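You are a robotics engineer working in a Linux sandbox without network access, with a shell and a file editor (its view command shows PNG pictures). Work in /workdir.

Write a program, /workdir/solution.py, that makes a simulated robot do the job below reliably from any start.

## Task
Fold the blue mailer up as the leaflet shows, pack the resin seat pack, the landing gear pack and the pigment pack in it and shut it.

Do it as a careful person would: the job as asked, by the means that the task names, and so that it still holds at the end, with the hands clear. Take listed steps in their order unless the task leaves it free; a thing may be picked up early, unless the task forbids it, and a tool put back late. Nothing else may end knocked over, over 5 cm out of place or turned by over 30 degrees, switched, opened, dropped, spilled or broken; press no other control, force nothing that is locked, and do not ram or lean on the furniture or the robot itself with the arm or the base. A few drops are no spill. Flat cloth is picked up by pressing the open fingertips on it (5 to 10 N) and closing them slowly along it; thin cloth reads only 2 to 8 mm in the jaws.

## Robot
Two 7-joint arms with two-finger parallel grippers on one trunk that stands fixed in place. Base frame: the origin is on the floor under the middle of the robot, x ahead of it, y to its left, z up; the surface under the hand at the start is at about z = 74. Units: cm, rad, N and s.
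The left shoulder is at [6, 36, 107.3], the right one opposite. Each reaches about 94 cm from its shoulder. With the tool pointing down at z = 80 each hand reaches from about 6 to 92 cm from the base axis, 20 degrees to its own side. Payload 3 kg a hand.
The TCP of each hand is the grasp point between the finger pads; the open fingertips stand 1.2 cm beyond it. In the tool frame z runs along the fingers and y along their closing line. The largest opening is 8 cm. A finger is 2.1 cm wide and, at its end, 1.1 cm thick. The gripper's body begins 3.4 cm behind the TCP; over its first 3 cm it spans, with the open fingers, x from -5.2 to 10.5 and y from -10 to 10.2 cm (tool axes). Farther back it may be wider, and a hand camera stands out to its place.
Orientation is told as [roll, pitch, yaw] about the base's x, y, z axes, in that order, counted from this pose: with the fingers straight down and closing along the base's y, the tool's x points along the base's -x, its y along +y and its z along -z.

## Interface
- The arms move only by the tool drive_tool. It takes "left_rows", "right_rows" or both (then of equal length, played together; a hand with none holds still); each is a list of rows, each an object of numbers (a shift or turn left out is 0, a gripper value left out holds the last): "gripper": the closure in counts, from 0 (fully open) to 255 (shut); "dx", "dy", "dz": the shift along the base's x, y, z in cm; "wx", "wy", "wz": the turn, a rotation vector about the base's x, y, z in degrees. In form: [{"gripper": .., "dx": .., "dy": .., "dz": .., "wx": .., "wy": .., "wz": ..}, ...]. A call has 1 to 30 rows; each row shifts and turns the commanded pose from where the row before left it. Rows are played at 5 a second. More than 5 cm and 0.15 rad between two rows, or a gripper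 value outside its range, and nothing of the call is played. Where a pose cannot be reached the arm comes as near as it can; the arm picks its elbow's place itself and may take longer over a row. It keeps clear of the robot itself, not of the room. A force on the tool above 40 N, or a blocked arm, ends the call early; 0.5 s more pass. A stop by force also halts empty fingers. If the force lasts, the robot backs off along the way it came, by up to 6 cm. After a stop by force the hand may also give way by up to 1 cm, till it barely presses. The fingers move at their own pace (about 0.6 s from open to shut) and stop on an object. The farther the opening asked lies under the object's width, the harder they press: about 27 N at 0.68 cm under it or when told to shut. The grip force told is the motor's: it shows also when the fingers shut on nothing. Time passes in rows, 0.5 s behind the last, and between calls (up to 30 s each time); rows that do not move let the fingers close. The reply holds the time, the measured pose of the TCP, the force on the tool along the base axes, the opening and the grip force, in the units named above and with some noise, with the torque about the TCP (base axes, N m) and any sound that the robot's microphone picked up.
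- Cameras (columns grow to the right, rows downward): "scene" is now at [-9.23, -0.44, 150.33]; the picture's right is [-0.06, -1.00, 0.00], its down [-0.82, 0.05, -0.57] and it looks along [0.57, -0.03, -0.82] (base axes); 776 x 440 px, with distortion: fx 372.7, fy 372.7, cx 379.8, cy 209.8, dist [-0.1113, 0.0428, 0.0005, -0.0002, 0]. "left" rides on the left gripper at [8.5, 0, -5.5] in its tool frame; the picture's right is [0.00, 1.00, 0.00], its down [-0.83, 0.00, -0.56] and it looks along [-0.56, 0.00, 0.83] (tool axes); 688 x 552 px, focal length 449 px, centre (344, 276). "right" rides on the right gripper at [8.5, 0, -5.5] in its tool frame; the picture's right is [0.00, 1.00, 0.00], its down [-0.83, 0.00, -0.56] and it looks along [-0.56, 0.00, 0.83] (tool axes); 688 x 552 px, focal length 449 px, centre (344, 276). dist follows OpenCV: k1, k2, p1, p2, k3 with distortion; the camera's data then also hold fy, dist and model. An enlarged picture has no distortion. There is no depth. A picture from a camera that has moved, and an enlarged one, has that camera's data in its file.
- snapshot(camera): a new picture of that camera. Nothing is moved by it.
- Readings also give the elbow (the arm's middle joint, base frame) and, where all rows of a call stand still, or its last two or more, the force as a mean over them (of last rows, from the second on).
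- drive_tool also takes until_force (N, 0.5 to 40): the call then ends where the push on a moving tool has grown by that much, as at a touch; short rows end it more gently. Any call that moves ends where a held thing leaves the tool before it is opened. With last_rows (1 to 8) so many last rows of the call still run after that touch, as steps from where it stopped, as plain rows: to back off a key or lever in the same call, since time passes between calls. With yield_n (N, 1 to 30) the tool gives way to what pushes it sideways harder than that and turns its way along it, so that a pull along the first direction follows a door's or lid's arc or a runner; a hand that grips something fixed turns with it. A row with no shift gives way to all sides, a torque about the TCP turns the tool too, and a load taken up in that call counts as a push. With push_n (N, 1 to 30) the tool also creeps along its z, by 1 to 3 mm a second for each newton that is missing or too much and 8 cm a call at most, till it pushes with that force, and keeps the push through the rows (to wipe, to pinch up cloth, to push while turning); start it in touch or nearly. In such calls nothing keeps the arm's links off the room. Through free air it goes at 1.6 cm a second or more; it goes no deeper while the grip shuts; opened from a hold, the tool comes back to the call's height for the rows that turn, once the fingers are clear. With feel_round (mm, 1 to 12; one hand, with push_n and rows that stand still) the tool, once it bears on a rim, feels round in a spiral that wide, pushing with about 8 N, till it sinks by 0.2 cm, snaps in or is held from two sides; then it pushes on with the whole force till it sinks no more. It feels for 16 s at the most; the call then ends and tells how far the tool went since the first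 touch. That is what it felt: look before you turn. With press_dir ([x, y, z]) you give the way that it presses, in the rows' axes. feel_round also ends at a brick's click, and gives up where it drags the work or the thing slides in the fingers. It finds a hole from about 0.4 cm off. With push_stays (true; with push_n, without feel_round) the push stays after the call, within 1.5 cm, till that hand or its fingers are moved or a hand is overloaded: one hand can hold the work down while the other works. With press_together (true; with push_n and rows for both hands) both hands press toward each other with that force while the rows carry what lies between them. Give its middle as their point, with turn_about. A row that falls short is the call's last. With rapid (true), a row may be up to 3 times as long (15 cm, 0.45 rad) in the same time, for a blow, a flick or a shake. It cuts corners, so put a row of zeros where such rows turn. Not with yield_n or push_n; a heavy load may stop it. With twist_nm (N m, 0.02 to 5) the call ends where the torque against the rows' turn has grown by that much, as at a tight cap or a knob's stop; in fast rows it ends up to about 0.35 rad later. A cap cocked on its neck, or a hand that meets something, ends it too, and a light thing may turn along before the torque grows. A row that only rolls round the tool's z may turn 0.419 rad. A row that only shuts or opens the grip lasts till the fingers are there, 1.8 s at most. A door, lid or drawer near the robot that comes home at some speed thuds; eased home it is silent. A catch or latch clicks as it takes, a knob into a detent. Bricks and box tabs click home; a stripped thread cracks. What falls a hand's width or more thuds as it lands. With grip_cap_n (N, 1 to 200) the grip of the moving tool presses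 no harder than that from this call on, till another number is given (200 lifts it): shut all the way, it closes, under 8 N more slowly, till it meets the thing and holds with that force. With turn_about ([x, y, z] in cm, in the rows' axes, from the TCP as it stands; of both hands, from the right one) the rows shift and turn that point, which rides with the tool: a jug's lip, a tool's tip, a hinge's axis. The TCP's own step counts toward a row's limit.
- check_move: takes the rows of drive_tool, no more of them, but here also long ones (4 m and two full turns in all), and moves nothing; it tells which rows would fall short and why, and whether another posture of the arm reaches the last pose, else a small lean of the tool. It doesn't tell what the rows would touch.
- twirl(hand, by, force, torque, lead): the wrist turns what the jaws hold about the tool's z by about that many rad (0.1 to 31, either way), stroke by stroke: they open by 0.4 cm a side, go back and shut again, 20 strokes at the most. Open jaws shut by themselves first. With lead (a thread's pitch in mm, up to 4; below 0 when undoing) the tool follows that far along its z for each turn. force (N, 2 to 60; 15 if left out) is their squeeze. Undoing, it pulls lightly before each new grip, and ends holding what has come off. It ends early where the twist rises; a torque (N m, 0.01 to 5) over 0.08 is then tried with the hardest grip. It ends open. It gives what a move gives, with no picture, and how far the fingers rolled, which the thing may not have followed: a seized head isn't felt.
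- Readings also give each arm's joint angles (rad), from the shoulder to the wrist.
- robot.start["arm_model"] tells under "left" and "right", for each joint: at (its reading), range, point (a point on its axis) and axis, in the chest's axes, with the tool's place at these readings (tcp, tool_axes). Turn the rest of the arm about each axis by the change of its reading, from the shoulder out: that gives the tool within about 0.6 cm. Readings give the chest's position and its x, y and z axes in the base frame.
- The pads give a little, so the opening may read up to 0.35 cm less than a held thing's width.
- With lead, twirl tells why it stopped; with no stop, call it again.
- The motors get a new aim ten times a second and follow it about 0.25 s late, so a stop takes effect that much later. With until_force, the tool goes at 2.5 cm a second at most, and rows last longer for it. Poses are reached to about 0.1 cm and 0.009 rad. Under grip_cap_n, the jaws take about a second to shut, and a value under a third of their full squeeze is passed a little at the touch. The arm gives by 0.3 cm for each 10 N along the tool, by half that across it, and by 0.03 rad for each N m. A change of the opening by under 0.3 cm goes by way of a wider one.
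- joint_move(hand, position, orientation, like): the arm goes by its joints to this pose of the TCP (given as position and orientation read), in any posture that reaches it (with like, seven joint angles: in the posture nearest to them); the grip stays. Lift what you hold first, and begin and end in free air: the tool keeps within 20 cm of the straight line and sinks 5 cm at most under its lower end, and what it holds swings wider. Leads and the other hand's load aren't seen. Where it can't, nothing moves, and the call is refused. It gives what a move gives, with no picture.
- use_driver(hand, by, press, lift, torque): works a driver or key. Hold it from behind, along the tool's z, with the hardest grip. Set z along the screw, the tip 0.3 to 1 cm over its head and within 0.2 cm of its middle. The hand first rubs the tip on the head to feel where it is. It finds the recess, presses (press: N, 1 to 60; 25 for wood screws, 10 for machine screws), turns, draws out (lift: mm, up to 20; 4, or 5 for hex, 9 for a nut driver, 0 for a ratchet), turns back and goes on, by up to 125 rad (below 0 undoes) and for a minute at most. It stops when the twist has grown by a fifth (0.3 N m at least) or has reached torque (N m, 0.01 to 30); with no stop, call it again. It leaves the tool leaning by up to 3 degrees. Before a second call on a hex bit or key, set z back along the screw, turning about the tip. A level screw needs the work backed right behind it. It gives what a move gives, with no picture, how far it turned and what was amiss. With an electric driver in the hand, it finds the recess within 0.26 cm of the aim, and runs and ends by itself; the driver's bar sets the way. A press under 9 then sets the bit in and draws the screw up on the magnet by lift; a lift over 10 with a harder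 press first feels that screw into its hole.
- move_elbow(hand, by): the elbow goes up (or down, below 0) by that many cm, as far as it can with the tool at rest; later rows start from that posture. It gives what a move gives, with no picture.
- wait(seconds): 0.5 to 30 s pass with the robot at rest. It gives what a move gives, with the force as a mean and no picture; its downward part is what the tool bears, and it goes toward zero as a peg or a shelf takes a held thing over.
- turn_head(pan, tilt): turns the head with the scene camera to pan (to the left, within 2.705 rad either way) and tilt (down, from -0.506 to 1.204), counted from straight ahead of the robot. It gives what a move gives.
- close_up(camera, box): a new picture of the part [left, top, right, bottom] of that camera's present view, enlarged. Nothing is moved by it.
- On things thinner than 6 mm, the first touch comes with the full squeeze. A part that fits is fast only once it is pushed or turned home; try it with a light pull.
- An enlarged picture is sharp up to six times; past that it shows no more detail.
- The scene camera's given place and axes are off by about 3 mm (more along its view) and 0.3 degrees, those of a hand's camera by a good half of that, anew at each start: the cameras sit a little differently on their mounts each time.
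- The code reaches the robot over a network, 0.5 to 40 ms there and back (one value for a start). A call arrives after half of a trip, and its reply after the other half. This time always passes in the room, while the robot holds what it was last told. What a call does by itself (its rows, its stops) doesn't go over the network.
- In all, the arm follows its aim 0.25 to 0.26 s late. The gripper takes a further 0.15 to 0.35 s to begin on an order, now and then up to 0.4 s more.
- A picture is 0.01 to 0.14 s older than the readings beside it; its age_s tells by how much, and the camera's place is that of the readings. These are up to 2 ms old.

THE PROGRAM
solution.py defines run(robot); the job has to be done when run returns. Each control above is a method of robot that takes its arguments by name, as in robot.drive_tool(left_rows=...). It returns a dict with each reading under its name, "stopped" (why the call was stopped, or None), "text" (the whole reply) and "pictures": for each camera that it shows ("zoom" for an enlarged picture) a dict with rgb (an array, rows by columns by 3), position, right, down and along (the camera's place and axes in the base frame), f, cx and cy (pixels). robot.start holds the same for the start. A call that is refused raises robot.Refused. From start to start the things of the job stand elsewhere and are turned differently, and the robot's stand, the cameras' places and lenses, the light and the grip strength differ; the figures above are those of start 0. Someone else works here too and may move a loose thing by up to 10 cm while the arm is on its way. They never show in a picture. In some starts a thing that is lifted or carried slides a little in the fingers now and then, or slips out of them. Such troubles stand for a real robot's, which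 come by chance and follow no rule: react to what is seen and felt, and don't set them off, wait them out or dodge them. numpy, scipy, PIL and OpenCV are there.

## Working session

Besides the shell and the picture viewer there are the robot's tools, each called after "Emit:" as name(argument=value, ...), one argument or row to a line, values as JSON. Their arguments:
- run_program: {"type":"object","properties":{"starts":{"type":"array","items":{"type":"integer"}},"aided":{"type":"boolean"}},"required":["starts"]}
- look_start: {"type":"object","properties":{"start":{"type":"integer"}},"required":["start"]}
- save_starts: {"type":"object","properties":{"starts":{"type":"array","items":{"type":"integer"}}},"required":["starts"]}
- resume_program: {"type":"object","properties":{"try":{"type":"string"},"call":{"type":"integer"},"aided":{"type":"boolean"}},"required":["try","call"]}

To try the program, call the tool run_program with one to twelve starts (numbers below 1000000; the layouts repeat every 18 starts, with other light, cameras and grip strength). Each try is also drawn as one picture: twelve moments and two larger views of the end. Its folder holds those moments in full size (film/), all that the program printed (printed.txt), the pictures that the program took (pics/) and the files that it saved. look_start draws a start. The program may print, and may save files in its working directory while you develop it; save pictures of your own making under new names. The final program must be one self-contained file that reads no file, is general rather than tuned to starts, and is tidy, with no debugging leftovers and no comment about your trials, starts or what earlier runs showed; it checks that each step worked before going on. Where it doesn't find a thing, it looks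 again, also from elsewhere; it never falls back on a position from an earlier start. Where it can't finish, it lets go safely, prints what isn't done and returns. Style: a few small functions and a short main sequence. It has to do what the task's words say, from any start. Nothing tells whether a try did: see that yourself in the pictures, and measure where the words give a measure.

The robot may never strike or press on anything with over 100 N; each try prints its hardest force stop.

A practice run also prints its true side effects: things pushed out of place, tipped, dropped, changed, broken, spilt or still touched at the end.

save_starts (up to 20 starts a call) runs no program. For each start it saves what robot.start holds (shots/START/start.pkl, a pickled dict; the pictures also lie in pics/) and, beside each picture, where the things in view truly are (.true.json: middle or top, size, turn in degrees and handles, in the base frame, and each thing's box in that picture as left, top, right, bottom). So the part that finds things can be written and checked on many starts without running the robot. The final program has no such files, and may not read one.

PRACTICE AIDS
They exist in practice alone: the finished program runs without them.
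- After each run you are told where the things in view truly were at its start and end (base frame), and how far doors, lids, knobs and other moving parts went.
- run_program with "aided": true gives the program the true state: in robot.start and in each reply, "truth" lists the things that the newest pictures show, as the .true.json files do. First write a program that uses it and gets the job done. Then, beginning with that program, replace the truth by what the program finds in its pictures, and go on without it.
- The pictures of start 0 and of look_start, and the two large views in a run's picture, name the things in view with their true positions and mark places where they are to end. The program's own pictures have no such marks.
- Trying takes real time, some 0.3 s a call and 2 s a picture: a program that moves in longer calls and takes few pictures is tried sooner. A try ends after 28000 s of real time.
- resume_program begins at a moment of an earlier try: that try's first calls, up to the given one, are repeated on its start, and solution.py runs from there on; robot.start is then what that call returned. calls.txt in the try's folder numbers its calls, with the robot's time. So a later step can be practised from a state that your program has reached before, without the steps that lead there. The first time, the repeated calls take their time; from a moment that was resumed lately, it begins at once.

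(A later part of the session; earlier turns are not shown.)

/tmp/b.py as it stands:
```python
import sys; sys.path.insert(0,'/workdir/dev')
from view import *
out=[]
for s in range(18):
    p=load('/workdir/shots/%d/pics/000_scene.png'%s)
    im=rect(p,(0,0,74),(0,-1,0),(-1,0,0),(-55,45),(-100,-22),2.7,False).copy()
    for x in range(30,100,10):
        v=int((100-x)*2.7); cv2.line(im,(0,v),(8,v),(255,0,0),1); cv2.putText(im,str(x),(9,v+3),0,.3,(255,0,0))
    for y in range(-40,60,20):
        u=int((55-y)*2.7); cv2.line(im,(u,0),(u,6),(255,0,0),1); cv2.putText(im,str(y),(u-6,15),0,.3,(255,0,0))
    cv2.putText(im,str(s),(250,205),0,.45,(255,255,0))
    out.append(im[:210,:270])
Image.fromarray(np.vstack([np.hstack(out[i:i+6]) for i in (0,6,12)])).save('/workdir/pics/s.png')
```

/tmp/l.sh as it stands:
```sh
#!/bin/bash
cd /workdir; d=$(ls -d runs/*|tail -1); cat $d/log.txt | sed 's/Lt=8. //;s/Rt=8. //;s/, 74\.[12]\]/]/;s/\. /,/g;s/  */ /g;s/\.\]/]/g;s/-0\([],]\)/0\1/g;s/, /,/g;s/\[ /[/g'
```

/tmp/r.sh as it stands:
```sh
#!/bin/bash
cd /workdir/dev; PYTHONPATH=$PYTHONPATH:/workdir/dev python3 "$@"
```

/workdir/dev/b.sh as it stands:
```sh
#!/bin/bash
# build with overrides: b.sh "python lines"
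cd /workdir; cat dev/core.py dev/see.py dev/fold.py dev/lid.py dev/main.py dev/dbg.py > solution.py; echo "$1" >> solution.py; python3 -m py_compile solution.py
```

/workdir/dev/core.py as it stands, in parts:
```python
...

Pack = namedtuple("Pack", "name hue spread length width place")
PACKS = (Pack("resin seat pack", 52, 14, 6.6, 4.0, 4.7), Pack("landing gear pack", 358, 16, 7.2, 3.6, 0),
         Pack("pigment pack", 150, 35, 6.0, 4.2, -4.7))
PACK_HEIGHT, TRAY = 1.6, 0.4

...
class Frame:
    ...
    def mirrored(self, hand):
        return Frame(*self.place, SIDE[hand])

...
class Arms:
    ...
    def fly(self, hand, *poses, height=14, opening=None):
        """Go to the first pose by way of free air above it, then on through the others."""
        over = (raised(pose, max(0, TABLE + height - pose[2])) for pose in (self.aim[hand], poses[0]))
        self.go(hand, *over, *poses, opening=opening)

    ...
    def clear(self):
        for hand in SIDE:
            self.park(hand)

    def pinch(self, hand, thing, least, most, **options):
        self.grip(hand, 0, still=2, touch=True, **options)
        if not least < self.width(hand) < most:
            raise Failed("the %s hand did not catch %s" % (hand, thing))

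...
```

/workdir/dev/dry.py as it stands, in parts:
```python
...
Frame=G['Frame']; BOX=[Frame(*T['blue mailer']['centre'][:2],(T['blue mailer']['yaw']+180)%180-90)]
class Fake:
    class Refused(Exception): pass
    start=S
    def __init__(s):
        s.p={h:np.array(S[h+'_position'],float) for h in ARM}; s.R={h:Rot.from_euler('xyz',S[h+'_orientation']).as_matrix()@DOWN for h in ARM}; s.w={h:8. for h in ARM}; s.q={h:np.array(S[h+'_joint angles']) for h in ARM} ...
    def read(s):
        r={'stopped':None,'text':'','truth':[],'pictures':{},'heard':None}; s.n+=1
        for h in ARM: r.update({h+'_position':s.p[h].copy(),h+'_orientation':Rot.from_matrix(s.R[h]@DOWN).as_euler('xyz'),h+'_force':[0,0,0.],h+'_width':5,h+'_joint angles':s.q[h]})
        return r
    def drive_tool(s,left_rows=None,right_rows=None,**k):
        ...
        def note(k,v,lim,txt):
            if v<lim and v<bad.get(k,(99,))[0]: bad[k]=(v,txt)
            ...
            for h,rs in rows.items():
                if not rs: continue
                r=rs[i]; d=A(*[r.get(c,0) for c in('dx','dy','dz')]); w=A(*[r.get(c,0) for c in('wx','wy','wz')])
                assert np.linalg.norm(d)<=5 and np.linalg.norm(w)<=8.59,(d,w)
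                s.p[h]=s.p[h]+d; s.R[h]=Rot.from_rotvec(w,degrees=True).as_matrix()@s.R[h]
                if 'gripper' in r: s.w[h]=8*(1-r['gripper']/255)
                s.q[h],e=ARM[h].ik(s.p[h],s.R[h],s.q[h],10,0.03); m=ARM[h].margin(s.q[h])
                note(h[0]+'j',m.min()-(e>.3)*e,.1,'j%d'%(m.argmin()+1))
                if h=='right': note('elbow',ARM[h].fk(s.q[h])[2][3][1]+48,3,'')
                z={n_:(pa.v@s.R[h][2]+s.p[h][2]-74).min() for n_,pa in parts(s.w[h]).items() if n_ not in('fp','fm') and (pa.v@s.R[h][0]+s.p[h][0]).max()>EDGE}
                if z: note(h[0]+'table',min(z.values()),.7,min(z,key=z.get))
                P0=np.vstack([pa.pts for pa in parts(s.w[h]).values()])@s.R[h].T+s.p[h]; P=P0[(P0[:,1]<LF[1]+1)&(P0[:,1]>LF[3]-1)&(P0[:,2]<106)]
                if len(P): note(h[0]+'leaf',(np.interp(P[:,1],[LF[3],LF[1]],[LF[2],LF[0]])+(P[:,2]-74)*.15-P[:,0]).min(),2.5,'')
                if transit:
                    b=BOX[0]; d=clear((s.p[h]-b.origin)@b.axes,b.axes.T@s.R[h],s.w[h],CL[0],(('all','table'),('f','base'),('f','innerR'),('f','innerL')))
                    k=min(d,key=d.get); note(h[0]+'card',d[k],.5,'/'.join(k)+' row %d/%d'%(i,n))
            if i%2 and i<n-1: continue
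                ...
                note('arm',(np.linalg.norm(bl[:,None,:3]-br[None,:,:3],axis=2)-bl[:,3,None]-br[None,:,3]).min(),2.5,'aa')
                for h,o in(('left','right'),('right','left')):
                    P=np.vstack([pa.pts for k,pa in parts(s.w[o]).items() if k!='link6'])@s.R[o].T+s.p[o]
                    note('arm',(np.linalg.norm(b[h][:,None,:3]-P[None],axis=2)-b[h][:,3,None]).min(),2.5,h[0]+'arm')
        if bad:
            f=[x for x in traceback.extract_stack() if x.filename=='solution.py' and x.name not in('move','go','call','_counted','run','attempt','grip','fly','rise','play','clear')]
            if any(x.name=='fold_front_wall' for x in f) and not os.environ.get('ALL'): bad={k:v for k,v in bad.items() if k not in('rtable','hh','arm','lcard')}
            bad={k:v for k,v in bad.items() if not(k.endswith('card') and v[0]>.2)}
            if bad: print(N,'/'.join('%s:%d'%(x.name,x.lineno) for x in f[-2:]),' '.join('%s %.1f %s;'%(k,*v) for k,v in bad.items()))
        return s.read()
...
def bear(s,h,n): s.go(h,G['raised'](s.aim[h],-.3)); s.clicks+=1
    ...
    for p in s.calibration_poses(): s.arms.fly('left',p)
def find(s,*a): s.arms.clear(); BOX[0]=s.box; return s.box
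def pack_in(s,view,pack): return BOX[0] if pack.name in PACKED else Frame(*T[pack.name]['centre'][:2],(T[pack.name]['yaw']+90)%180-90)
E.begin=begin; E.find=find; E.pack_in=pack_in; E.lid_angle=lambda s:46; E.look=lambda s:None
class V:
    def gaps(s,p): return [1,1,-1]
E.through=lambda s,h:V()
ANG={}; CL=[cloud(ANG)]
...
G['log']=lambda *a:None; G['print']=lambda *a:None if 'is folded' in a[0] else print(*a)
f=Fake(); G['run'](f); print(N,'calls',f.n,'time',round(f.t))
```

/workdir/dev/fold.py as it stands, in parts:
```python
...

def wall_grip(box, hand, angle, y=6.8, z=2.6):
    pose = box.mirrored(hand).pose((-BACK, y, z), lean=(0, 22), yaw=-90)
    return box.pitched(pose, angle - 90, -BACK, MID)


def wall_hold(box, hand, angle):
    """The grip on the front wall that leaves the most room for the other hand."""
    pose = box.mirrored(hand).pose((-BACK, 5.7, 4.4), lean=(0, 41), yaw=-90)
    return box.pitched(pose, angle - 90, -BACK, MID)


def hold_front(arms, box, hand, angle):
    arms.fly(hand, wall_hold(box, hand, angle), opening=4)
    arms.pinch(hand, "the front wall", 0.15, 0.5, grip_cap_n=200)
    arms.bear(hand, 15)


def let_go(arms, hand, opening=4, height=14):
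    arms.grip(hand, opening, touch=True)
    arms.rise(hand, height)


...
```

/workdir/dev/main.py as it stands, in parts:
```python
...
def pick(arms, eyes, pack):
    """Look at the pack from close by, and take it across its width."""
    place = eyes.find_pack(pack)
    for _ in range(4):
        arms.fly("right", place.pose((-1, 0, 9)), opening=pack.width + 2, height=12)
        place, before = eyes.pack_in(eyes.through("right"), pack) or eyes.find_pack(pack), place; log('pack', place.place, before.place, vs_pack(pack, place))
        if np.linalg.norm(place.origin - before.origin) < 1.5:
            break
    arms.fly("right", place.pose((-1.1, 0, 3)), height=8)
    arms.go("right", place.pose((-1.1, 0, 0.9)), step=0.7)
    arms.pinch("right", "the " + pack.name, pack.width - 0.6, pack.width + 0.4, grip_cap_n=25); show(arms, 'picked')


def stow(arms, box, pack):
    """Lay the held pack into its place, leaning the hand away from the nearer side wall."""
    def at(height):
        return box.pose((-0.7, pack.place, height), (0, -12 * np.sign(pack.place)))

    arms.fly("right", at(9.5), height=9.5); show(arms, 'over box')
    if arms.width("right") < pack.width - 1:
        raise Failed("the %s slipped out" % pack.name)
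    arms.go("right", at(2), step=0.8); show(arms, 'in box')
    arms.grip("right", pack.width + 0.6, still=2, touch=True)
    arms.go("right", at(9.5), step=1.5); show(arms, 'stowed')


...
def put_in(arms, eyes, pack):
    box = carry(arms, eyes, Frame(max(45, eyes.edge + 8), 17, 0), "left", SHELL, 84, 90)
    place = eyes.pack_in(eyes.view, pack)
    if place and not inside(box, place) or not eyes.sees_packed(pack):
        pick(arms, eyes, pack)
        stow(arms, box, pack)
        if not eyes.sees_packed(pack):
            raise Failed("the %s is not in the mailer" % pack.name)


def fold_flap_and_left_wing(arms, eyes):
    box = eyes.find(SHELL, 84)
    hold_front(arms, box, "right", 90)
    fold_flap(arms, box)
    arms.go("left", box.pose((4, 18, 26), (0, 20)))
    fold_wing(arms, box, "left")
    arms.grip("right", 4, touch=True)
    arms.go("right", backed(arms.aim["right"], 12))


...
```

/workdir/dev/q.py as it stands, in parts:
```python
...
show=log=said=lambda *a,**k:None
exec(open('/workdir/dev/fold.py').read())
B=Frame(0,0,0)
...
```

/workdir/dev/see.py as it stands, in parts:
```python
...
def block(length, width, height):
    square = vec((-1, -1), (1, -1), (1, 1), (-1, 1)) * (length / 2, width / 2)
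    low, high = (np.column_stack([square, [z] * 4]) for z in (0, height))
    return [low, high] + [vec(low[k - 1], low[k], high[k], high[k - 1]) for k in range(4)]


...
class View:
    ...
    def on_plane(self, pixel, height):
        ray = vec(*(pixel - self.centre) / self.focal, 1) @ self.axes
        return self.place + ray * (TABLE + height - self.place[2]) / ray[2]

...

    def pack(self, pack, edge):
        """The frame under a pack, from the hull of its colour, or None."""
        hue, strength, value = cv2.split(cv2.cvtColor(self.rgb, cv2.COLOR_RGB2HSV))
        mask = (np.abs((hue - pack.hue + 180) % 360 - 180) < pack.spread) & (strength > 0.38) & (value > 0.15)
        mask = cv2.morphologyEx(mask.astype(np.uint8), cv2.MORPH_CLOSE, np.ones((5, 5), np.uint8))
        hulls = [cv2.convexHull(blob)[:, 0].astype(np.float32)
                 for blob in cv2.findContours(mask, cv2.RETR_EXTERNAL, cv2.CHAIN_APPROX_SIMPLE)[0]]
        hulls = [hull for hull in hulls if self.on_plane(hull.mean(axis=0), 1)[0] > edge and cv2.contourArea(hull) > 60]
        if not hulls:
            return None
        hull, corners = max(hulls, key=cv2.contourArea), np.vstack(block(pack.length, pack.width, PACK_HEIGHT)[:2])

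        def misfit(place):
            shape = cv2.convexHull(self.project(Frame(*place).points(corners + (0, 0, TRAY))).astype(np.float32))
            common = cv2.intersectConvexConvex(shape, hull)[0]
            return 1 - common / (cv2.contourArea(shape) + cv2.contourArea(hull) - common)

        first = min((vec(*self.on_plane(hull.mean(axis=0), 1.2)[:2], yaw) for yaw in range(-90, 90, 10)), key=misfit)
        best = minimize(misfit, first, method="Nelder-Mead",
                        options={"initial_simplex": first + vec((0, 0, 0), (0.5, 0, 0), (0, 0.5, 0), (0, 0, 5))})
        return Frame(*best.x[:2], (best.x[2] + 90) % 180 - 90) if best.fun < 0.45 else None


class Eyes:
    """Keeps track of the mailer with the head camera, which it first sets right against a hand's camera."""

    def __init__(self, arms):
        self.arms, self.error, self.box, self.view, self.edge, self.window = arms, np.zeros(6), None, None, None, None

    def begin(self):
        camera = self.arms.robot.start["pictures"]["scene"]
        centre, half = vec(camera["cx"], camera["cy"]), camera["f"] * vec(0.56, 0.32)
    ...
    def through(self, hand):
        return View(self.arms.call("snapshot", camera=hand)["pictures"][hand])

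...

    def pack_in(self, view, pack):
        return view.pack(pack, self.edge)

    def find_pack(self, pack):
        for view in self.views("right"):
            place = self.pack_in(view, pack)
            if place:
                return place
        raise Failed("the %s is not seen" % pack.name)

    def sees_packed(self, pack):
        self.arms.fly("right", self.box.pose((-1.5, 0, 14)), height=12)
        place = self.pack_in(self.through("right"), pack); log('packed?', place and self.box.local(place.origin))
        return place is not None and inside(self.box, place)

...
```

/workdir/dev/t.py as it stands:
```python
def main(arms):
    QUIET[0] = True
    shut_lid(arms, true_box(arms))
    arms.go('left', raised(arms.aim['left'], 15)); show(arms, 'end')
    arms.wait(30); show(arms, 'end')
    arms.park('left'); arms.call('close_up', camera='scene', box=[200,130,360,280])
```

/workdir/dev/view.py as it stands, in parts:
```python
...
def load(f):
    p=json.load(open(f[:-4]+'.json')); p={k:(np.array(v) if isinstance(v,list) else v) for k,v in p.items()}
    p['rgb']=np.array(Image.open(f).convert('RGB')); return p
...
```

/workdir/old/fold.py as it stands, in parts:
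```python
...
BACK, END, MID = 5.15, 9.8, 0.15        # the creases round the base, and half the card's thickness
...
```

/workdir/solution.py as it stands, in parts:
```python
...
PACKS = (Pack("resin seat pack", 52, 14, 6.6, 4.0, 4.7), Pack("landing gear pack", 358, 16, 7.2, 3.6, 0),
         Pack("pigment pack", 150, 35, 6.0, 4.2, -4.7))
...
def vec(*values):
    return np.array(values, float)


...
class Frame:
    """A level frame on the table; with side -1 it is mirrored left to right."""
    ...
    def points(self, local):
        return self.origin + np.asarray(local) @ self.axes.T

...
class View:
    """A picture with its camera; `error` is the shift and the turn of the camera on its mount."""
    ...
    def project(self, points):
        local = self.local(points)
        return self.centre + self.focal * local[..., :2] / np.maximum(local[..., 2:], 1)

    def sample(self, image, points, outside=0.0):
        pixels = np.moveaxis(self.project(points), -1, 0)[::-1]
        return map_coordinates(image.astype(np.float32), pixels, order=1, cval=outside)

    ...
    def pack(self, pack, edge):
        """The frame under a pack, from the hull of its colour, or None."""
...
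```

```bash
cd /workdir; python3 - <<'E'
f=open('/workdir/dev/fold.py').read()
a=f.index('def wall_hold'); b=f.index('def let_go')
f=f[:a]+'''def hold_front(arms, box, hand, angle, z=3.8, lean=35):
    """Pinch the front wall and bear down, leaning out of the other hand's way."""
    arms.fly(hand, wall_grip(box, hand, angle, 5.7, z, lean), opening=4)
    arms.pinch(hand, "the front wall", 0.15, 0.5, grip_cap_n=200)
    arms.bear(hand, 15)


'''+f[b:]
f=f.replace('''def wall_grip(box, hand, angle, y=6.8, z=2.6):
    pose = box.mirrored(hand).pose((-BACK, y, z), lean=(0, 22), yaw=-90)''','''def wall_grip(box, hand, angle, y=6.8, z=2.6, lean=22):
    pose = box.mirrored(hand).pose((-BACK, y, z), (0, lean), -90)''')
open('/workdir/dev/fold.py','w').write(f)
m=open('/workdir/dev/main.py').read()
m=m.replace('''    hold_front(arms, box, "right", 90)
    fold_flap''','''    hold_front(arms, box, "right", 90, 4.4, 41)
    fold_flap''')
open('/workdir/dev/main.py','w').write(m)
s=open('/workdir/dev/dry.py').read()
s=s.replace("                if h=='right': note('elbow'","                if not transit: note(h[0]+'sing',abs(s.q[h][5]),.22,''); note(h[0]+'str',s.q[h][3],.75,'')\n                if h=='right': note('elbow'")
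s=s.replace("            if bad: print(N,'/'.join('%s:%d'%(x.name,x.lineno) for x in f[-2:]),' '.join('%s %.1f %s;'%(k,*v) for k,v in bad.items()))","""            for k,v in bad.items():
                o=OUT.setdefault('/'.join(x.name for x in f[-2:]),{})
                if k not in o or v[0]<o[k][0]: o[k]=(v[0],v[1]+'@%d'%f[-1].lineno)""")
s=s.replace("class Fake:","OUT={}\nclass Fake:").replace("print(N,'calls'","[print(N,k,' '.join('%s %.2f %s;'%(a,*b) for a,b in o.items())) for k,o in OUT.items()]; print(N,'calls'")
open('/workdir/dev/dry.py','w').write(s)
E
dev/b.sh ""; W="Frame(max(49, eyes.edge + 8), 27, 14)"; P="Frame(max(45, eyes.edge + 8), 17, 0)"
(python3 dev/dry.py 3 "$W=>Frame(49,30,0)" "$P=>Frame(46,24,-6)"  > /tmp/d1 &  python3 dev/dry.py 8  "$W=>Frame(57,30,0)" "$P=>Frame(57,20,-6)" > /tmp/d2; wait); cat /tmp/d1 /tmp/d2;  (python3 dev/dry.py 13 "$W=>Frame(49,27,14)" "$P=>Frame(49,27,14)"  > /tmp/d1 &  python3 dev/dry.py 8  "$W=>Frame(57,27,14)" "$P=>Frame(57,20,14)" > /tmp/d2; wait); cat /tmp/d1 /tmp/d2
```

```text
3 bring_to_edge/slide lsing 0.02 @725;
3 stand_back/carry rsing 0.01 @738;
3 carry/let_go rsing 0.17 @490;
3 form_left/hold_front rsing 0.04 @485;
3 form_left/raise_side rsing 0.04 @622;
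3 form_left rsing 0.04 @812;
3 form_left/let_go rsing 0.04 @490;
3 form_right/fold_back_ear rsing 0.02 @592;
3 form_right/fold_front_ear rsing 0.04 @519;
3 fold_front_ear/let_go rsing 0.22 @490;
3 carry/park elbow 2.81 @200;
3 put_in/pick rsing 0.12 @754;
3 fold_flap_and_left_wing/hold_front rsing 0.13 @485;
3 fold_flap_and_left_wing/fold_flap lcard -0.18 body/flap row 19/20@661; arm -3.34 aa@665; lsing 0.02 @665;
3 fold_flap_and_left_wing rsing 0.13 @843;
3 fold_right_wing/hold_wall lsing 0.13 @689;
3 fold_right_wing/let_go lsing 0.14 @490;
3 shut/tuck_lid lsing 0.00 @703;
3 calls 257 time 635
8 stand_front/fold_front_wall rsing 0.04 @508;
8 fold_front_wall/press_on rsing 0.03 @548;
8 stand_back/carry rsing 0.13 @737;
8 form_left/hold_front rsing 0.12 @486;
8 form_left/raise_side rsing 0.01 @620;
8 form_left rsing 0.21 @812;
8 form_left/let_go rsing 0.21 @490;
8 form_right/fold_back_ear rsing 0.12 @594;
8 form_right/fold_front_ear rsing 0.16 @519;
8 put_in/stow rcard -2.14 body/lid row 9/14@763;
8 fold_flap_and_left_wing/hold_front rsing 0.17 @486;
8 fold_flap_and_left_wing/fold_flap lcard -0.18 body/flap row 19/20@661; arm -3.26 aa@665; lsing 0.07 @665;
8 fold_flap_and_left_wing rsing 0.17 @843;
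8 fold_right_wing/hold_wall lsing 0.06 @690;
8 fold_right_wing/let_go lsing 0.06 @490;
8 shut/tuck_lid lsing 0.11 @703;
8 calls 257 time 636
13 bring_to_edge/slide lsing 0.20 @725;
13 fold_front_wall/press_on rsing 0.22 @548;
13 stand_back/carry rsing 0.02 @738;
13 carry/let_go rsing 0.21 @490;
13 stand_back/fold_back_ear lsing 0.17 @592;
13 form_left/hold_front rsing 0.20 @486;
13 form_left/fold_front_ear lj -2.76 j4@518; lsing 0.11 @519; arm 2.26 aa@520;
13 fold_front_ear/let_go lsing 0.20 @490; arm 2.26 aa@490;
13 form_left/raise_side rsing 0.19 @620;
13 form_left/roll_side arm -1.56 aa@636; lsing 0.16 @643;
13 roll_side/let_go lsing 0.16 @490; arm -1.07 aa@490;
13 form_right/fold_front_ear rsing 0.11 @519;
13 put_in/pick rsing 0.20 @755;
13 fold_flap_and_left_wing/fold_flap lcard -0.18 body/flap row 16/17@661; arm -0.18 aa@665; lsing 0.03 @665;
13 fold_right_wing/hold_wall lsing 0.09 @689;
13 fold_right_wing/let_go lsing 0.11 @490;
13 shut/tuck_lid lsing 0.04 @703;
13 calls 250 time 619
8 stand_front/fold_front_wall rsing 0.04 @508;
8 fold_front_wall/press_on rsing 0.03 @548;
8 stand_back/carry rsing 0.13 @737;
8 stand_back/fold_back_ear lsing 0.19 @592;
8 form_left/roll_side arm -1.08 aa@636;
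8 roll_side/let_go arm -0.50 aa@490;
8 form_left/let_go arm 1.41 aa@491;
8 fold_flap_and_left_wing/fold_flap lcard -0.18 body/flap row 16/17@661; lsing 0.12 @665; arm 0.75 aa@665;
8 fold_right_wing/hold_wall lsing 0.05 @690;
8 fold_right_wing/let_go lsing 0.05 @490;
8 shut/tuck_lid lsing 0.18 @703;
8 calls 257 time 634
```

```bash
cd /workdir; python3 - <<'E'
m=open('/workdir/dev/main.py').read()
m=m.replace('''    arms.fly("right", at(9.5), height=9.5); show''','''    arms.fly("right", box.pose((-1.5, -24, 9.5)), at(9.5), height=9.5); show''')
m=m.replace("Frame(max(49, eyes.edge + 8), 27, 14)","Frame(max(51, eyes.edge + 8), 28, 14)").replace("Frame(max(45, eyes.edge + 8), 17, 0)","Frame(max(49, eyes.edge + 8), 18, 14)")
open('/workdir/dev/main.py','w').write(m)
E
dev/b.sh ""; cat > /tmp/a.py <<'E'
import os,pickle,json,time; os.chdir('/tmp')
G={}; exec(open('/workdir/solution.py').read(),G); globals().update({k:v for k,v in G.items() if not k.startswith('__')}); G['log']=lambda *a:None
for s in range(18):
    S=pickle.load(open('/workdir/shots/%d/start.pkl'%s,'rb')); T={t['name']:t for t in json.load(open('/workdir/shots/%d/pics/000_scene.true.json'%s))['things']}
    seen=[t['name'] for t in json.load(open('/workdir/shots/%d/pics/000_right.true.json'%s))['things']]
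    o=[]
    for cam in ('right','scene'):
        p=dict(S['pictures'][cam])
        if cam=='scene':
            K=np.array([[p['f'],0,p['cx']-.5],[0,p['fy'],p['cy']-.5],[0,0,1]]); K2=K.copy(); K2[0,0]=K2[1,1]=p['f']*2; K2[:2,2]=(399.5,219.5)
            m=cv2.initUndistortRectifyMap(K,np.array(p['dist']),None,K2,(800,440),cv2.CV_32FC1); p['rgb']=cv2.remap(p['rgb'],*m,cv2.INTER_CUBIC); p.update(f=p['f']*2,cx=400,cy=220)
        v=View(p)
        for k in PACKS:
            f=v.pack(k,26); m=T[k.name]
            o.append('%-18s'%(('-' if k.name in seen or cam=='scene' else '.') if f is None else '%.1f,%.1f,%.0f'%(*f.place[:2]-m['centre'][:2],(f.yaw-m['yaw']+90)%180-90)))
    print(s,*o)
E
python3 /tmp/a.py
```

```text
0 -                  -                  -                  -0.3,0.3,2         -0.3,0.2,2         -                 
1 0.2,-0.2,2         0.1,-0.2,1         -                  -                  -0.2,-0.2,-5       -                 
2 0.2,-0.2,1         0.2,-0.2,3         -                  -                  -                  -                 
3 -                  -                  -0.9,0.5,41        0.8,-0.3,-3        0.7,-0.3,-4        -                 
4 0.4,0.0,3          0.4,0.1,3          -                  -                  -                  -                 
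5 0.3,0.1,3          0.4,0.1,3          -                  -0.5,0.6,-3        -0.5,0.7,-4        -                 
6 0.4,-0.1,0         0.4,0.0,1          -                  0.9,-1.3,2         1.0,-1.2,4         -                 
7 -                  -                  -                  -0.2,-0.1,1        -                  -                 
8 0.3,0.1,-0         0.3,0.1,-0         -                  -                  -                  -                 
9 -0.1,-0.1,1        0.1,0.1,0          -                  -0.1,-0.9,1        -                  -                 
10 0.1,-0.1,-3        0.1,-0.0,-2        -                  0.5,0.4,-8         -                  -                 
11 0.1,-0.1,-0        0.3,-0.1,1         -                  -0.6,0.3,6         -0.4,0.2,7         -                 
12 -                  0.4,-0.1,0         -                  -0.5,0.6,6         -0.6,0.5,7         -                 
13 0.1,-0.1,-1        0.2,-0.1,0         -                  -0.1,-0.1,-3       -                  -                 
14 -0.0,0.0,0         0.0,0.1,1          -                  -0.0,-0.3,-3       -                  -                 
15 0.1,0.1,1          0.1,0.1,0          -                  -1.1,0.1,-34       -0.6,-0.2,-12      -                 
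16 -0.3,-0.1,-1       -0.1,-0.1,-4       -                  -                  -                  -                 
17 0.2,-0.1,1         0.4,-0.0,3         -                  0.3,-0.0,4         -                  -                 
```

```bash
cd /workdir; cat > /tmp/a.py <<'E'
import os,pickle,json,time; os.chdir('/tmp')
G={}; exec(open('/workdir/solution.py').read(),G); globals().update({k:v for k,v in G.items() if not k.startswith('__')}); G['log']=lambda *a:None
from PIL import Image
tiles=[]
for s in range(18):
    S=pickle.load(open('/workdir/shots/%d/start.pkl'%s,'rb')); T={t['name']:t for t in json.load(open('/workdir/shots/%d/pics/000_scene.true.json'%s))['things']}
    v=View(S['pictures']['right']); hsv=cv2.cvtColor(v.rgb,cv2.COLOR_RGB2HSV); o=[]
    for k in PACKS:
        m=T[k.name]; f=Frame(*m['centre'][:2],m['yaw'])
        P=f.points([(x,y,2.0) for x in (-k.length/2+.25,k.length/2-.25) for y in np.linspace(-1.3,1.3,6)]+[(x,y,2.) for y in (-k.width/2+.2,k.width/2-.2) for x in np.linspace(-2.5,2.5,8)])
        c=np.array([[v.sample(v.rgb[...,i],P) for i in range(3)]]).transpose(0,2,1); c=np.median(c[0],axis=0)
        o.append(cv2.cvtColor(c[None,None].astype(np.float32),cv2.COLOR_RGB2HSV)[0,0])
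    print(s,*o)
    c=v.project(vec(*T['landing gear pack']['centre'])); im=np.pad(S['pictures']['right']['rgb'],((300,300),(300,300),(0,0)))
    x,y=np.clip(c,-150,700).astype(int)+300; tiles.append(cv2.resize(im[y-120:y+120,x-150:x+150],(250,200)))
Image.fromarray(np.vstack([np.hstack(tiles[i:i+6]) for i in (0,6,12)])).save('/workdir/pics/s.png')
E
python3 /tmp/a.py
```

```text
0 [43.15  0.28  1.26] [0. 0. 0.] [0. 0. 0.]
1 [46.47  0.32  1.3 ] [355.2    0.26   1.03] [155.91   0.12   0.86]
2 [36.91  0.14  1.25] [347.26   0.16   1.16] [192.44   0.07   1.05]
3 [0. 0. 0.] [359.44   0.41   0.88] [137.57   0.37   0.6 ]
4 [50.04  0.56  1.17] [0.73 0.55 1.04] [142.1    0.39   0.72]
5 [47.19  0.63  1.25] [1.88 0.54 1.04] [138.71   0.34   0.72]
6 [44.71  0.19  1.32] [356.44   0.39   0.99] [145.53   0.32   0.71]
7 [41.12  0.14  1.12] [3.28 0.38 0.85] [138.03   0.11   0.85]
8 [40.98  0.4   1.26] [359.38   0.41   1.04] [147.6    0.35   0.72]
9 [48.41  0.52  1.27] [355.89   0.33   1.06] [142.67   0.29   0.75]
10 [49.73  0.57  1.3 ] [358.76   0.36   1.06] [142.26   0.34   0.74]
11 [43.48  0.48  1.21] [0.86 0.46 0.99] [139.5    0.24   0.71]
12 [0. 0. 0.] [344.41   0.11   1.07] [141.97   0.25   0.76]
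13 [46.03  0.64  1.26] [358.82   0.45   1.  ] [146.02   0.27   0.72]
14 [45.85  0.55  1.27] [0.97 0.4  0.95] [139.78   0.13   0.76]
15 [49.22  0.65  1.3 ] [359.91   0.42   0.97] [146.91   0.23   0.8 ]
16 [45.36  0.2   1.16] [353.05   0.22   1.1 ] [167.4    0.09   0.96]
17 [47.24  0.51  1.31] [356.99   0.41   1.14] [147.71   0.41   0.74]
```

View /workdir/pics/s.png

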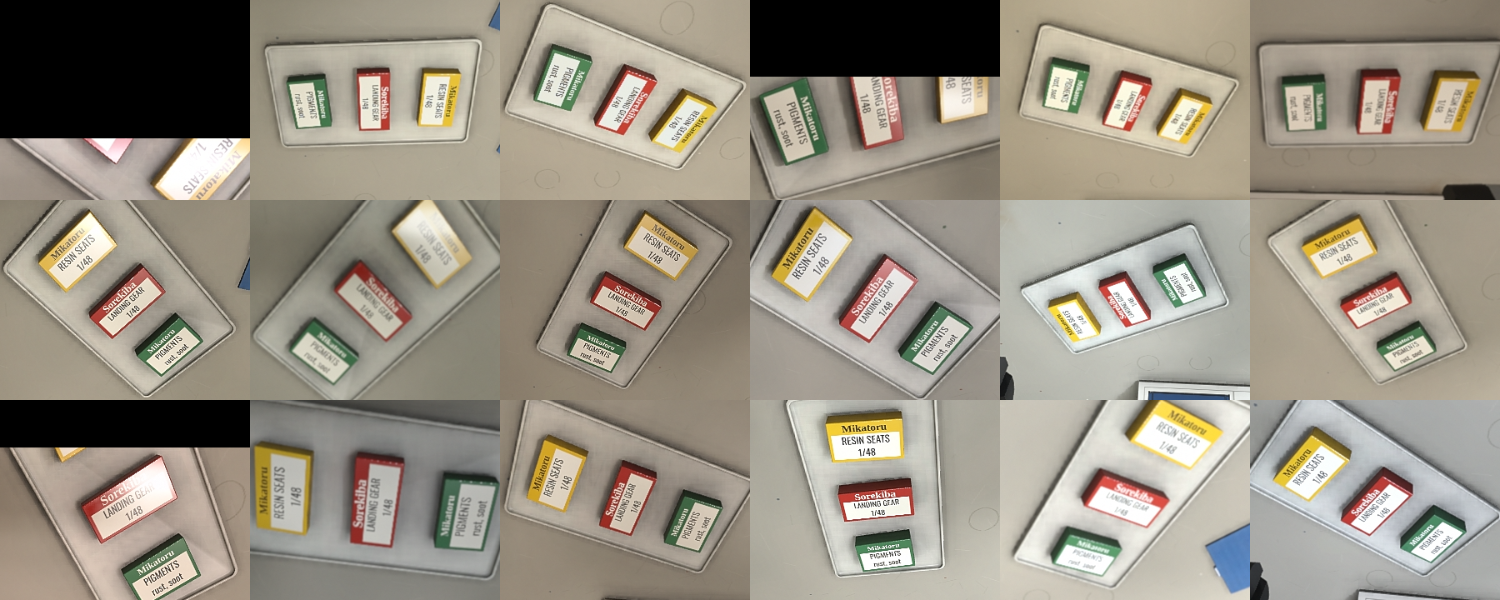

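```bash
cd /workdir; python3 - <<'E'
c=open('/workdir/dev/core.py').read()
a=c.index('Pack = namedtuple'); b=c.index('PACK_HEIGHT')
c=c[:a]+'''Pack = namedtuple("Pack", "name hue spread strength length width place")
PACKS = (Pack("resin seat pack", 48, 15, 0.25, 6.6, 4.0, 4.7),
         Pack("landing gear pack", 355, 20, 0.17, 7.2, 3.6, 0),
         Pack("pigment pack", 145, 32, 0.14, 6.0, 4.2, -4.7))
'''+c[b:]
open('/workdir/dev/core.py','w').write(c)
s=open('/workdir/dev/see.py').read()
s=s.replace("(strength > 0.38) & (value > 0.15)","(strength > pack.strength) & (strength * value > 0.6 * pack.strength)")
s=s.replace('''        mask = (np.abs((hue - pack.hue + 180) % 360 - 180) < pack.spread) & (str''','''        mask = (np.abs((hue - pack.hue + 180) % 360 - 180) < pack.spread) & (str''')
open('/workdir/dev/see.py','w').write(s)
E
dev/b.sh ""; cat > /tmp/a.py <<'E'
import os,pickle,json,time; os.chdir('/tmp')
G={}; exec(open('/workdir/solution.py').read(),G); globals().update({k:v for k,v in G.items() if not k.startswith('__')}); G['log']=lambda *a:None
from PIL import Image
tiles=[]
for s in range(18):
    S=pickle.load(open('/workdir/shots/%d/start.pkl'%s,'rb')); T={t['name']:t for t in json.load(open('/workdir/shots/%d/pics/000_scene.true.json'%s))['things']}
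    seen=[t['name'] for t in json.load(open('/workdir/shots/%d/pics/000_right.true.json'%s))['things']]
    o=[]
    for cam in ('right','scene'):
        p=dict(S['pictures'][cam])
        if cam=='scene':
            K=np.array([[p['f'],0,p['cx']-.5],[0,p['fy'],p['cy']-.5],[0,0,1]]); K2=K.copy(); K2[0,0]=K2[1,1]=p['f']*2; K2[:2,2]=(399.5,219.5)
            m=cv2.initUndistortRectifyMap(K,np.array(p['dist']),None,K2,(800,440),cv2.CV_32FC1); p['rgb']=cv2.remap(p['rgb'],*m,cv2.INTER_CUBIC); p.update(f=p['f']*2,cx=400,cy=220)
        v=View(p)
        for k in PACKS:
            f=v.pack(k,26); m=T[k.name]
            o.append('%-15s'%(('-' if k.name in seen or cam=='scene' else '.') if f is None else '%.1f,%.1f,%.0f'%(*f.place[:2]-m['centre'][:2],(f.yaw-m['yaw']+90)%180-90)))
    print(s,*o)
E
python3 /tmp/a.py
```

```text
0 -               -               -               -0.4,0.3,-0     -0.4,0.3,-0     -0.1,0.2,1     
1 0.1,-0.2,1      0.1,-0.2,-0     0.4,-0.2,-1     -0.2,-0.1,-1    -0.1,-0.2,-1    -0.4,0.1,58    
2 0.1,-0.2,0      0.1,-0.2,2      0.2,-0.3,3      -               -0.1,-0.7,-0    0.3,-0.6,3     
3 -               1.4,0.3,-0      -0.1,-0.0,-0    -               0.8,-0.4,1      1.0,-0.3,-4    
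4 0.3,0.0,2       0.3,0.1,1       0.5,-0.0,0      -               -0.4,0.2,5      0.2,-0.2,-2    
5 0.3,0.1,2       0.3,0.1,1       0.6,0.1,0       -               -0.6,0.8,-1     -0.3,0.9,-5    
6 0.3,0.1,0       0.3,0.1,0       0.7,0.5,1       -               1.0,-1.2,0      0.7,-1.0,-61   
7 0.2,-0.2,1      0.2,-0.2,-1     0.3,-0.3,-0     -0.4,-0.1,0     -0.3,-0.1,-1    -              
8 0.3,0.1,-0      0.2,0.1,-0      0.2,0.1,2       -               0.6,0.2,-2      -              
9 -0.1,-0.1,0     0.0,0.1,0       0.3,0.4,-0      -               -0.2,-0.7,-2    -              
10 0.1,-0.1,-1     0.1,-0.0,-0     0.5,0.0,-1      -33.1,74.7,57   0.4,0.4,2       -              
11 0.1,-0.0,0      0.2,0.0,1       0.8,0.1,-1      -               -0.3,0.3,2      -              
12 -               0.1,0.1,0       0.4,0.4,-0      -               -0.5,0.5,3      -              
13 0.1,-0.1,-0     0.2,-0.0,1      0.4,0.1,2       -0.2,-0.0,1     -0.0,0.0,1      -0.1,0.7,82    
14 -0.1,0.0,1      -0.0,0.1,0      0.3,0.2,4       -               0.1,-0.1,-0     0.6,-0.3,2     
15 0.1,0.1,0       0.0,0.1,0       0.6,0.2,-0      -               -0.1,-0.3,1     -              
16 -0.3,-0.0,-0    -0.1,-0.1,-1    0.3,-0.0,-2     -               -0.0,-0.3,1     -              
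17 0.2,-0.1,-0     0.4,0.0,1       0.5,0.0,4       0.2,0.0,0       0.4,0.0,0       -              
```

```bash
cd /workdir; python3 - <<'E'
s=open('/workdir/dev/see.py').read()
a=s.index('    def pack(self'); b=s.index('class Eyes')
s=s[:a]+'''    def pack(self, pack):
        """The frame under a pack, from the hull of its colour, or None."""
        hue, strength, value = cv2.split(cv2.cvtColor(self.rgb, cv2.COLOR_RGB2HSV))
        mask = (np.abs((hue - pack.hue + 180) % 360 - 180) < pack.spread) & (strength * np.minimum(1, 1.6 * value) > pack.strength)
        mask = cv2.morphologyEx(mask.astype(np.uint8), cv2.MORPH_CLOSE, np.ones((5, 5), np.uint8))
        corners = np.vstack(block(pack.length, pack.width, PACK_HEIGHT)[:2]) + (0, 0, TRAY)

        def misfit(place, hull):
            shape = cv2.convexHull(self.project(Frame(*place).points(corners)).astype(np.float32))
            common = cv2.intersectConvexConvex(shape, hull)[0]
            return 1 - common / (cv2.contourArea(shape) + cv2.contourArea(hull) - common)

        hulls = [cv2.convexHull(blob)[:, 0].astype(np.float32) for blob
                 in cv2.findContours(mask, cv2.RETR_EXTERNAL, cv2.CHAIN_APPROX_SIMPLE)[0] if cv2.contourArea(blob) > 40]
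        guesses = [(vec(*self.on_plane(hull.mean(axis=0), 1.2)[:2], yaw), hull) for hull in hulls for yaw in range(0, 180, 15)]
        guesses = [(place, hull) for place, hull in guesses if 28 < place[0] < 88 and -48 < place[1] < 45]
        if not guesses:
            return None
        first, hull = min(guesses, key=lambda guess: misfit(*guess))
        best = minimize(misfit, first, (hull,), "Nelder-Mead", options={"initial_simplex": first + np.eye(4, 3) * (0.5, 0.5, 6)})
        return Frame(*best.x[:2], (best.x[2] + 90) % 180 - 90) if best.fun < 0.45 else None


'''+s[b:]
s=s.replace('''    def pack_in(self, view, pack):
        return view.pack(pack, self.edge)

''','').replace("self.pack_in(view, pack)","view.pack(pack)").replace('self.pack_in(self.through("right"), pack)','self.through("right").pack(pack)')
open('/workdir/dev/see.py','w').write(s)
m=open('/workdir/dev/main.py').read()
m=m.replace('eyes.pack_in(eyes.through("right"), pack)','eyes.through("right").pack(pack)').replace("eyes.pack_in(eyes.view, pack)","eyes.view.pack(pack)")
open('/workdir/dev/main.py','w').write(m)
d=open('/workdir/dev/dry.py').read()
d=d.replace("def pack_in(s,view,pack)","def pack_in(s,pack)").replace("E.pack_in=pack_in; ","").replace("E.look=lambda s:None","E.look=lambda s:V()").replace("class V:\n","class V:\n    pack=pack_in\n").replace("def find(s,*a): s.arms.clear();","def find(s,*a): s.arms.clear(); s.view=V();")
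open('/workdir/dev/dry.py','w').write(d)
E
dev/b.sh ""; sed -i 's/v.pack(k,26)/v.pack(k)/' /tmp/a.py; python3 /tmp/a.py | cut -c50-
```

```text
 -0.3,0.3,-0     -0.4,0.3,-1     -0.1,0.2,1     
 -0.2,-0.1,-1    -0.1,-0.2,-1    -0.4,0.1,58    
 -               -0.1,-0.7,-0    0.3,-0.7,3     
 0.9,-0.4,-0     0.8,-0.3,1      1.1,-0.3,-4    
 -0.4,-0.1,0     -0.4,0.2,6      0.2,-0.2,-2    
 -35.0,50.2,-85  -0.6,0.8,-1     -0.3,0.9,-5    
 0.8,-1.2,-0     1.0,-1.2,0      1.5,-1.2,6     
 -0.4,-0.1,0     -0.3,-0.1,-1    -              
 0.6,0.2,-1      0.6,0.2,-2      -              
 -0.3,-0.8,-1    -0.2,-0.7,-1    -              
  0.4,0.4,-2      0.4,0.4,2       -              
  -0.5,0.4,3      -0.3,0.3,2      -              
  -0.4,0.6,2      -0.5,0.5,3      -              
  -0.2,-0.0,1     -0.0,0.0,1      0.5,0.0,-1     
  -0.1,-0.1,1     0.1,-0.1,-0     0.7,-0.3,2     
  -0.0,-0.2,2     -0.1,-0.3,2     -              
  -0.0,-0.3,2     -0.0,-0.3,1     -              
  0.3,0.0,1       0.4,0.0,0       -              
```

Emit:
run_program(
  starts=[13],
  aided=true,
)

```text
start 13: the program ran to its end; ended at 744 s after 445 calls; force stops 0; side effects: none; picture: runs/083_start13/film.png
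truly, at the start (base frame, cm): blue mailer middle [53.3, 16.5, 74.1], turned -83.0 degrees; resin seat pack middle [51.8, -32.4, 75.2], turned 169.0 degrees; blue mailer inside top [53.7, 16.5, 74.3], turned -83.0 degrees; landing gear pack middle [52.7, -25.3, 75.2], turned 172.0 degrees; pigment pack middle [53.7, -18.2, 75.2], turned 175.0 degrees; spares tray middle [52.7, -25.3, 74.4], turned 172.0 degrees; blue mailer left outer wall middle [51.7, 29.1, 74.1], turned to -0.0 degrees (shut 90.0, open 0.0); blue mailer front wall middle [45.4, 15.4, 74.1], turned to 0.0 degrees (shut 90.0, open 0.0); blue mailer left front ear middle [44.0, 27.1, 74.1], turned to -0.0 degrees (shut 90.0, open 0.0); blue mailer left wall top middle [51.3, 32.3, 74.1], turned to -0.0 degrees (shut 90.0, open 0.0); blue mailer left back ear middle [59.7, 29.1, 74.1], turned to 0.0 degrees (shut 90.0, open 0.0); blue mailer back wall middle [61.3, 17.5, 74.1], turned to -0.0 degrees (shut 90.0, open 0.0); blue mailer left inner wall middle [50.9, 35.5, 74.1], turned to -0.0 degrees (shut 90.0, open 0.0); blue mailer right inner wall middle [55.8, -2.5, 74.1], turned to -0.0 degrees (shut 90.0, open 0.0); blue mailer right front ear middle [47.0, 3.8, 74.1], turned to -0.0 degrees (shut 90.0, open 0.0); blue mailer right outer wall middle [55.0, 3.8, 74.1], turned to -0.0 degrees (shut 90.0, open 0.0)
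truly, at the end (base frame, cm): blue mailer middle [50.1, 17.4, 74.1], turned -77.0 degrees; resin seat pack middle [49.6, 22.5, 75.1], turned -167.0 degrees; blue mailer inside top [50.5, 17.5, 74.3], turned -77.0 degrees; landing gear pack middle [50.4, 18.3, 75.1], turned -168.0 degrees; pigment pack middle [51.6, 12.6, 75.1], turned -167.0 degrees; spares tray middle [52.7, -25.3, 74.4], turned 172.0 degrees; blue mailer left wall top middle [48.0, 26.7, 80.0], turned to 86.6 degrees (shut 90.0, open 0.0); blue mailer left outer wall middle [47.9, 27.0, 77.1], turned to 89.5 degrees (shut 90.0, open 0.0); blue mailer left inner wall middle [48.1, 26.3, 77.2], turned to 92.7 degrees (shut 90.0, open 0.0); blue mailer left lid wing middle [48.4, 25.5, 77.6], turned to 100.3 degrees (shut 90.0, open 0.0); blue mailer lid middle [50.2, 17.4, 79.7], turned to 91.3 degrees (shut 90.0, open 0.0); blue mailer back wall middle [55.1, 18.5, 77.1], turned to 91.3 degrees (shut 90.0, open 0.0)
truly, parts that move: blue mailer left outer wall turns from 90 (shut) to 0 (open) degrees: -0 at the start, -0 to 90.5 on the way, 89.5 at the end; blue mailer front wall turns from 90 (shut) to 0 (open) degrees: 0 at the start, -9.5 to 145.1 on the way, 89 at the end; blue mailer left front ear turns from 90 (shut) to 0 (open) degrees: -0 at the start, -24.5 to 172 on the way, 89.4 at the end; blue mailer left wall top turns from 90 (shut) to 0 (open) degrees: -0 at the start, -0.6 to 92 on the way, 86.6 at the end; blue mailer left back ear turns from 90 (shut) to 0 (open) degrees: 0 at the start, -25.7 to 171.7 on the way, 89.5 at the end; blue mailer back wall turns from 90 (shut) to 0 (open) degrees: -0 at the start, -0.2 to 146.9 on the way, 91.3 at the end; blue mailer left inner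 wall turns from 90 (shut) to 0 (open) degrees: -0 at the start, -0.5 to 111.1 on the way, 92.7 at the end; blue mailer right inner wall turns from 90 (shut) to 0 (open) degrees: -0 at the start, -0 to 111.5 on the way, 97.4 at the end
The mailer is folded, packed and shut.
```

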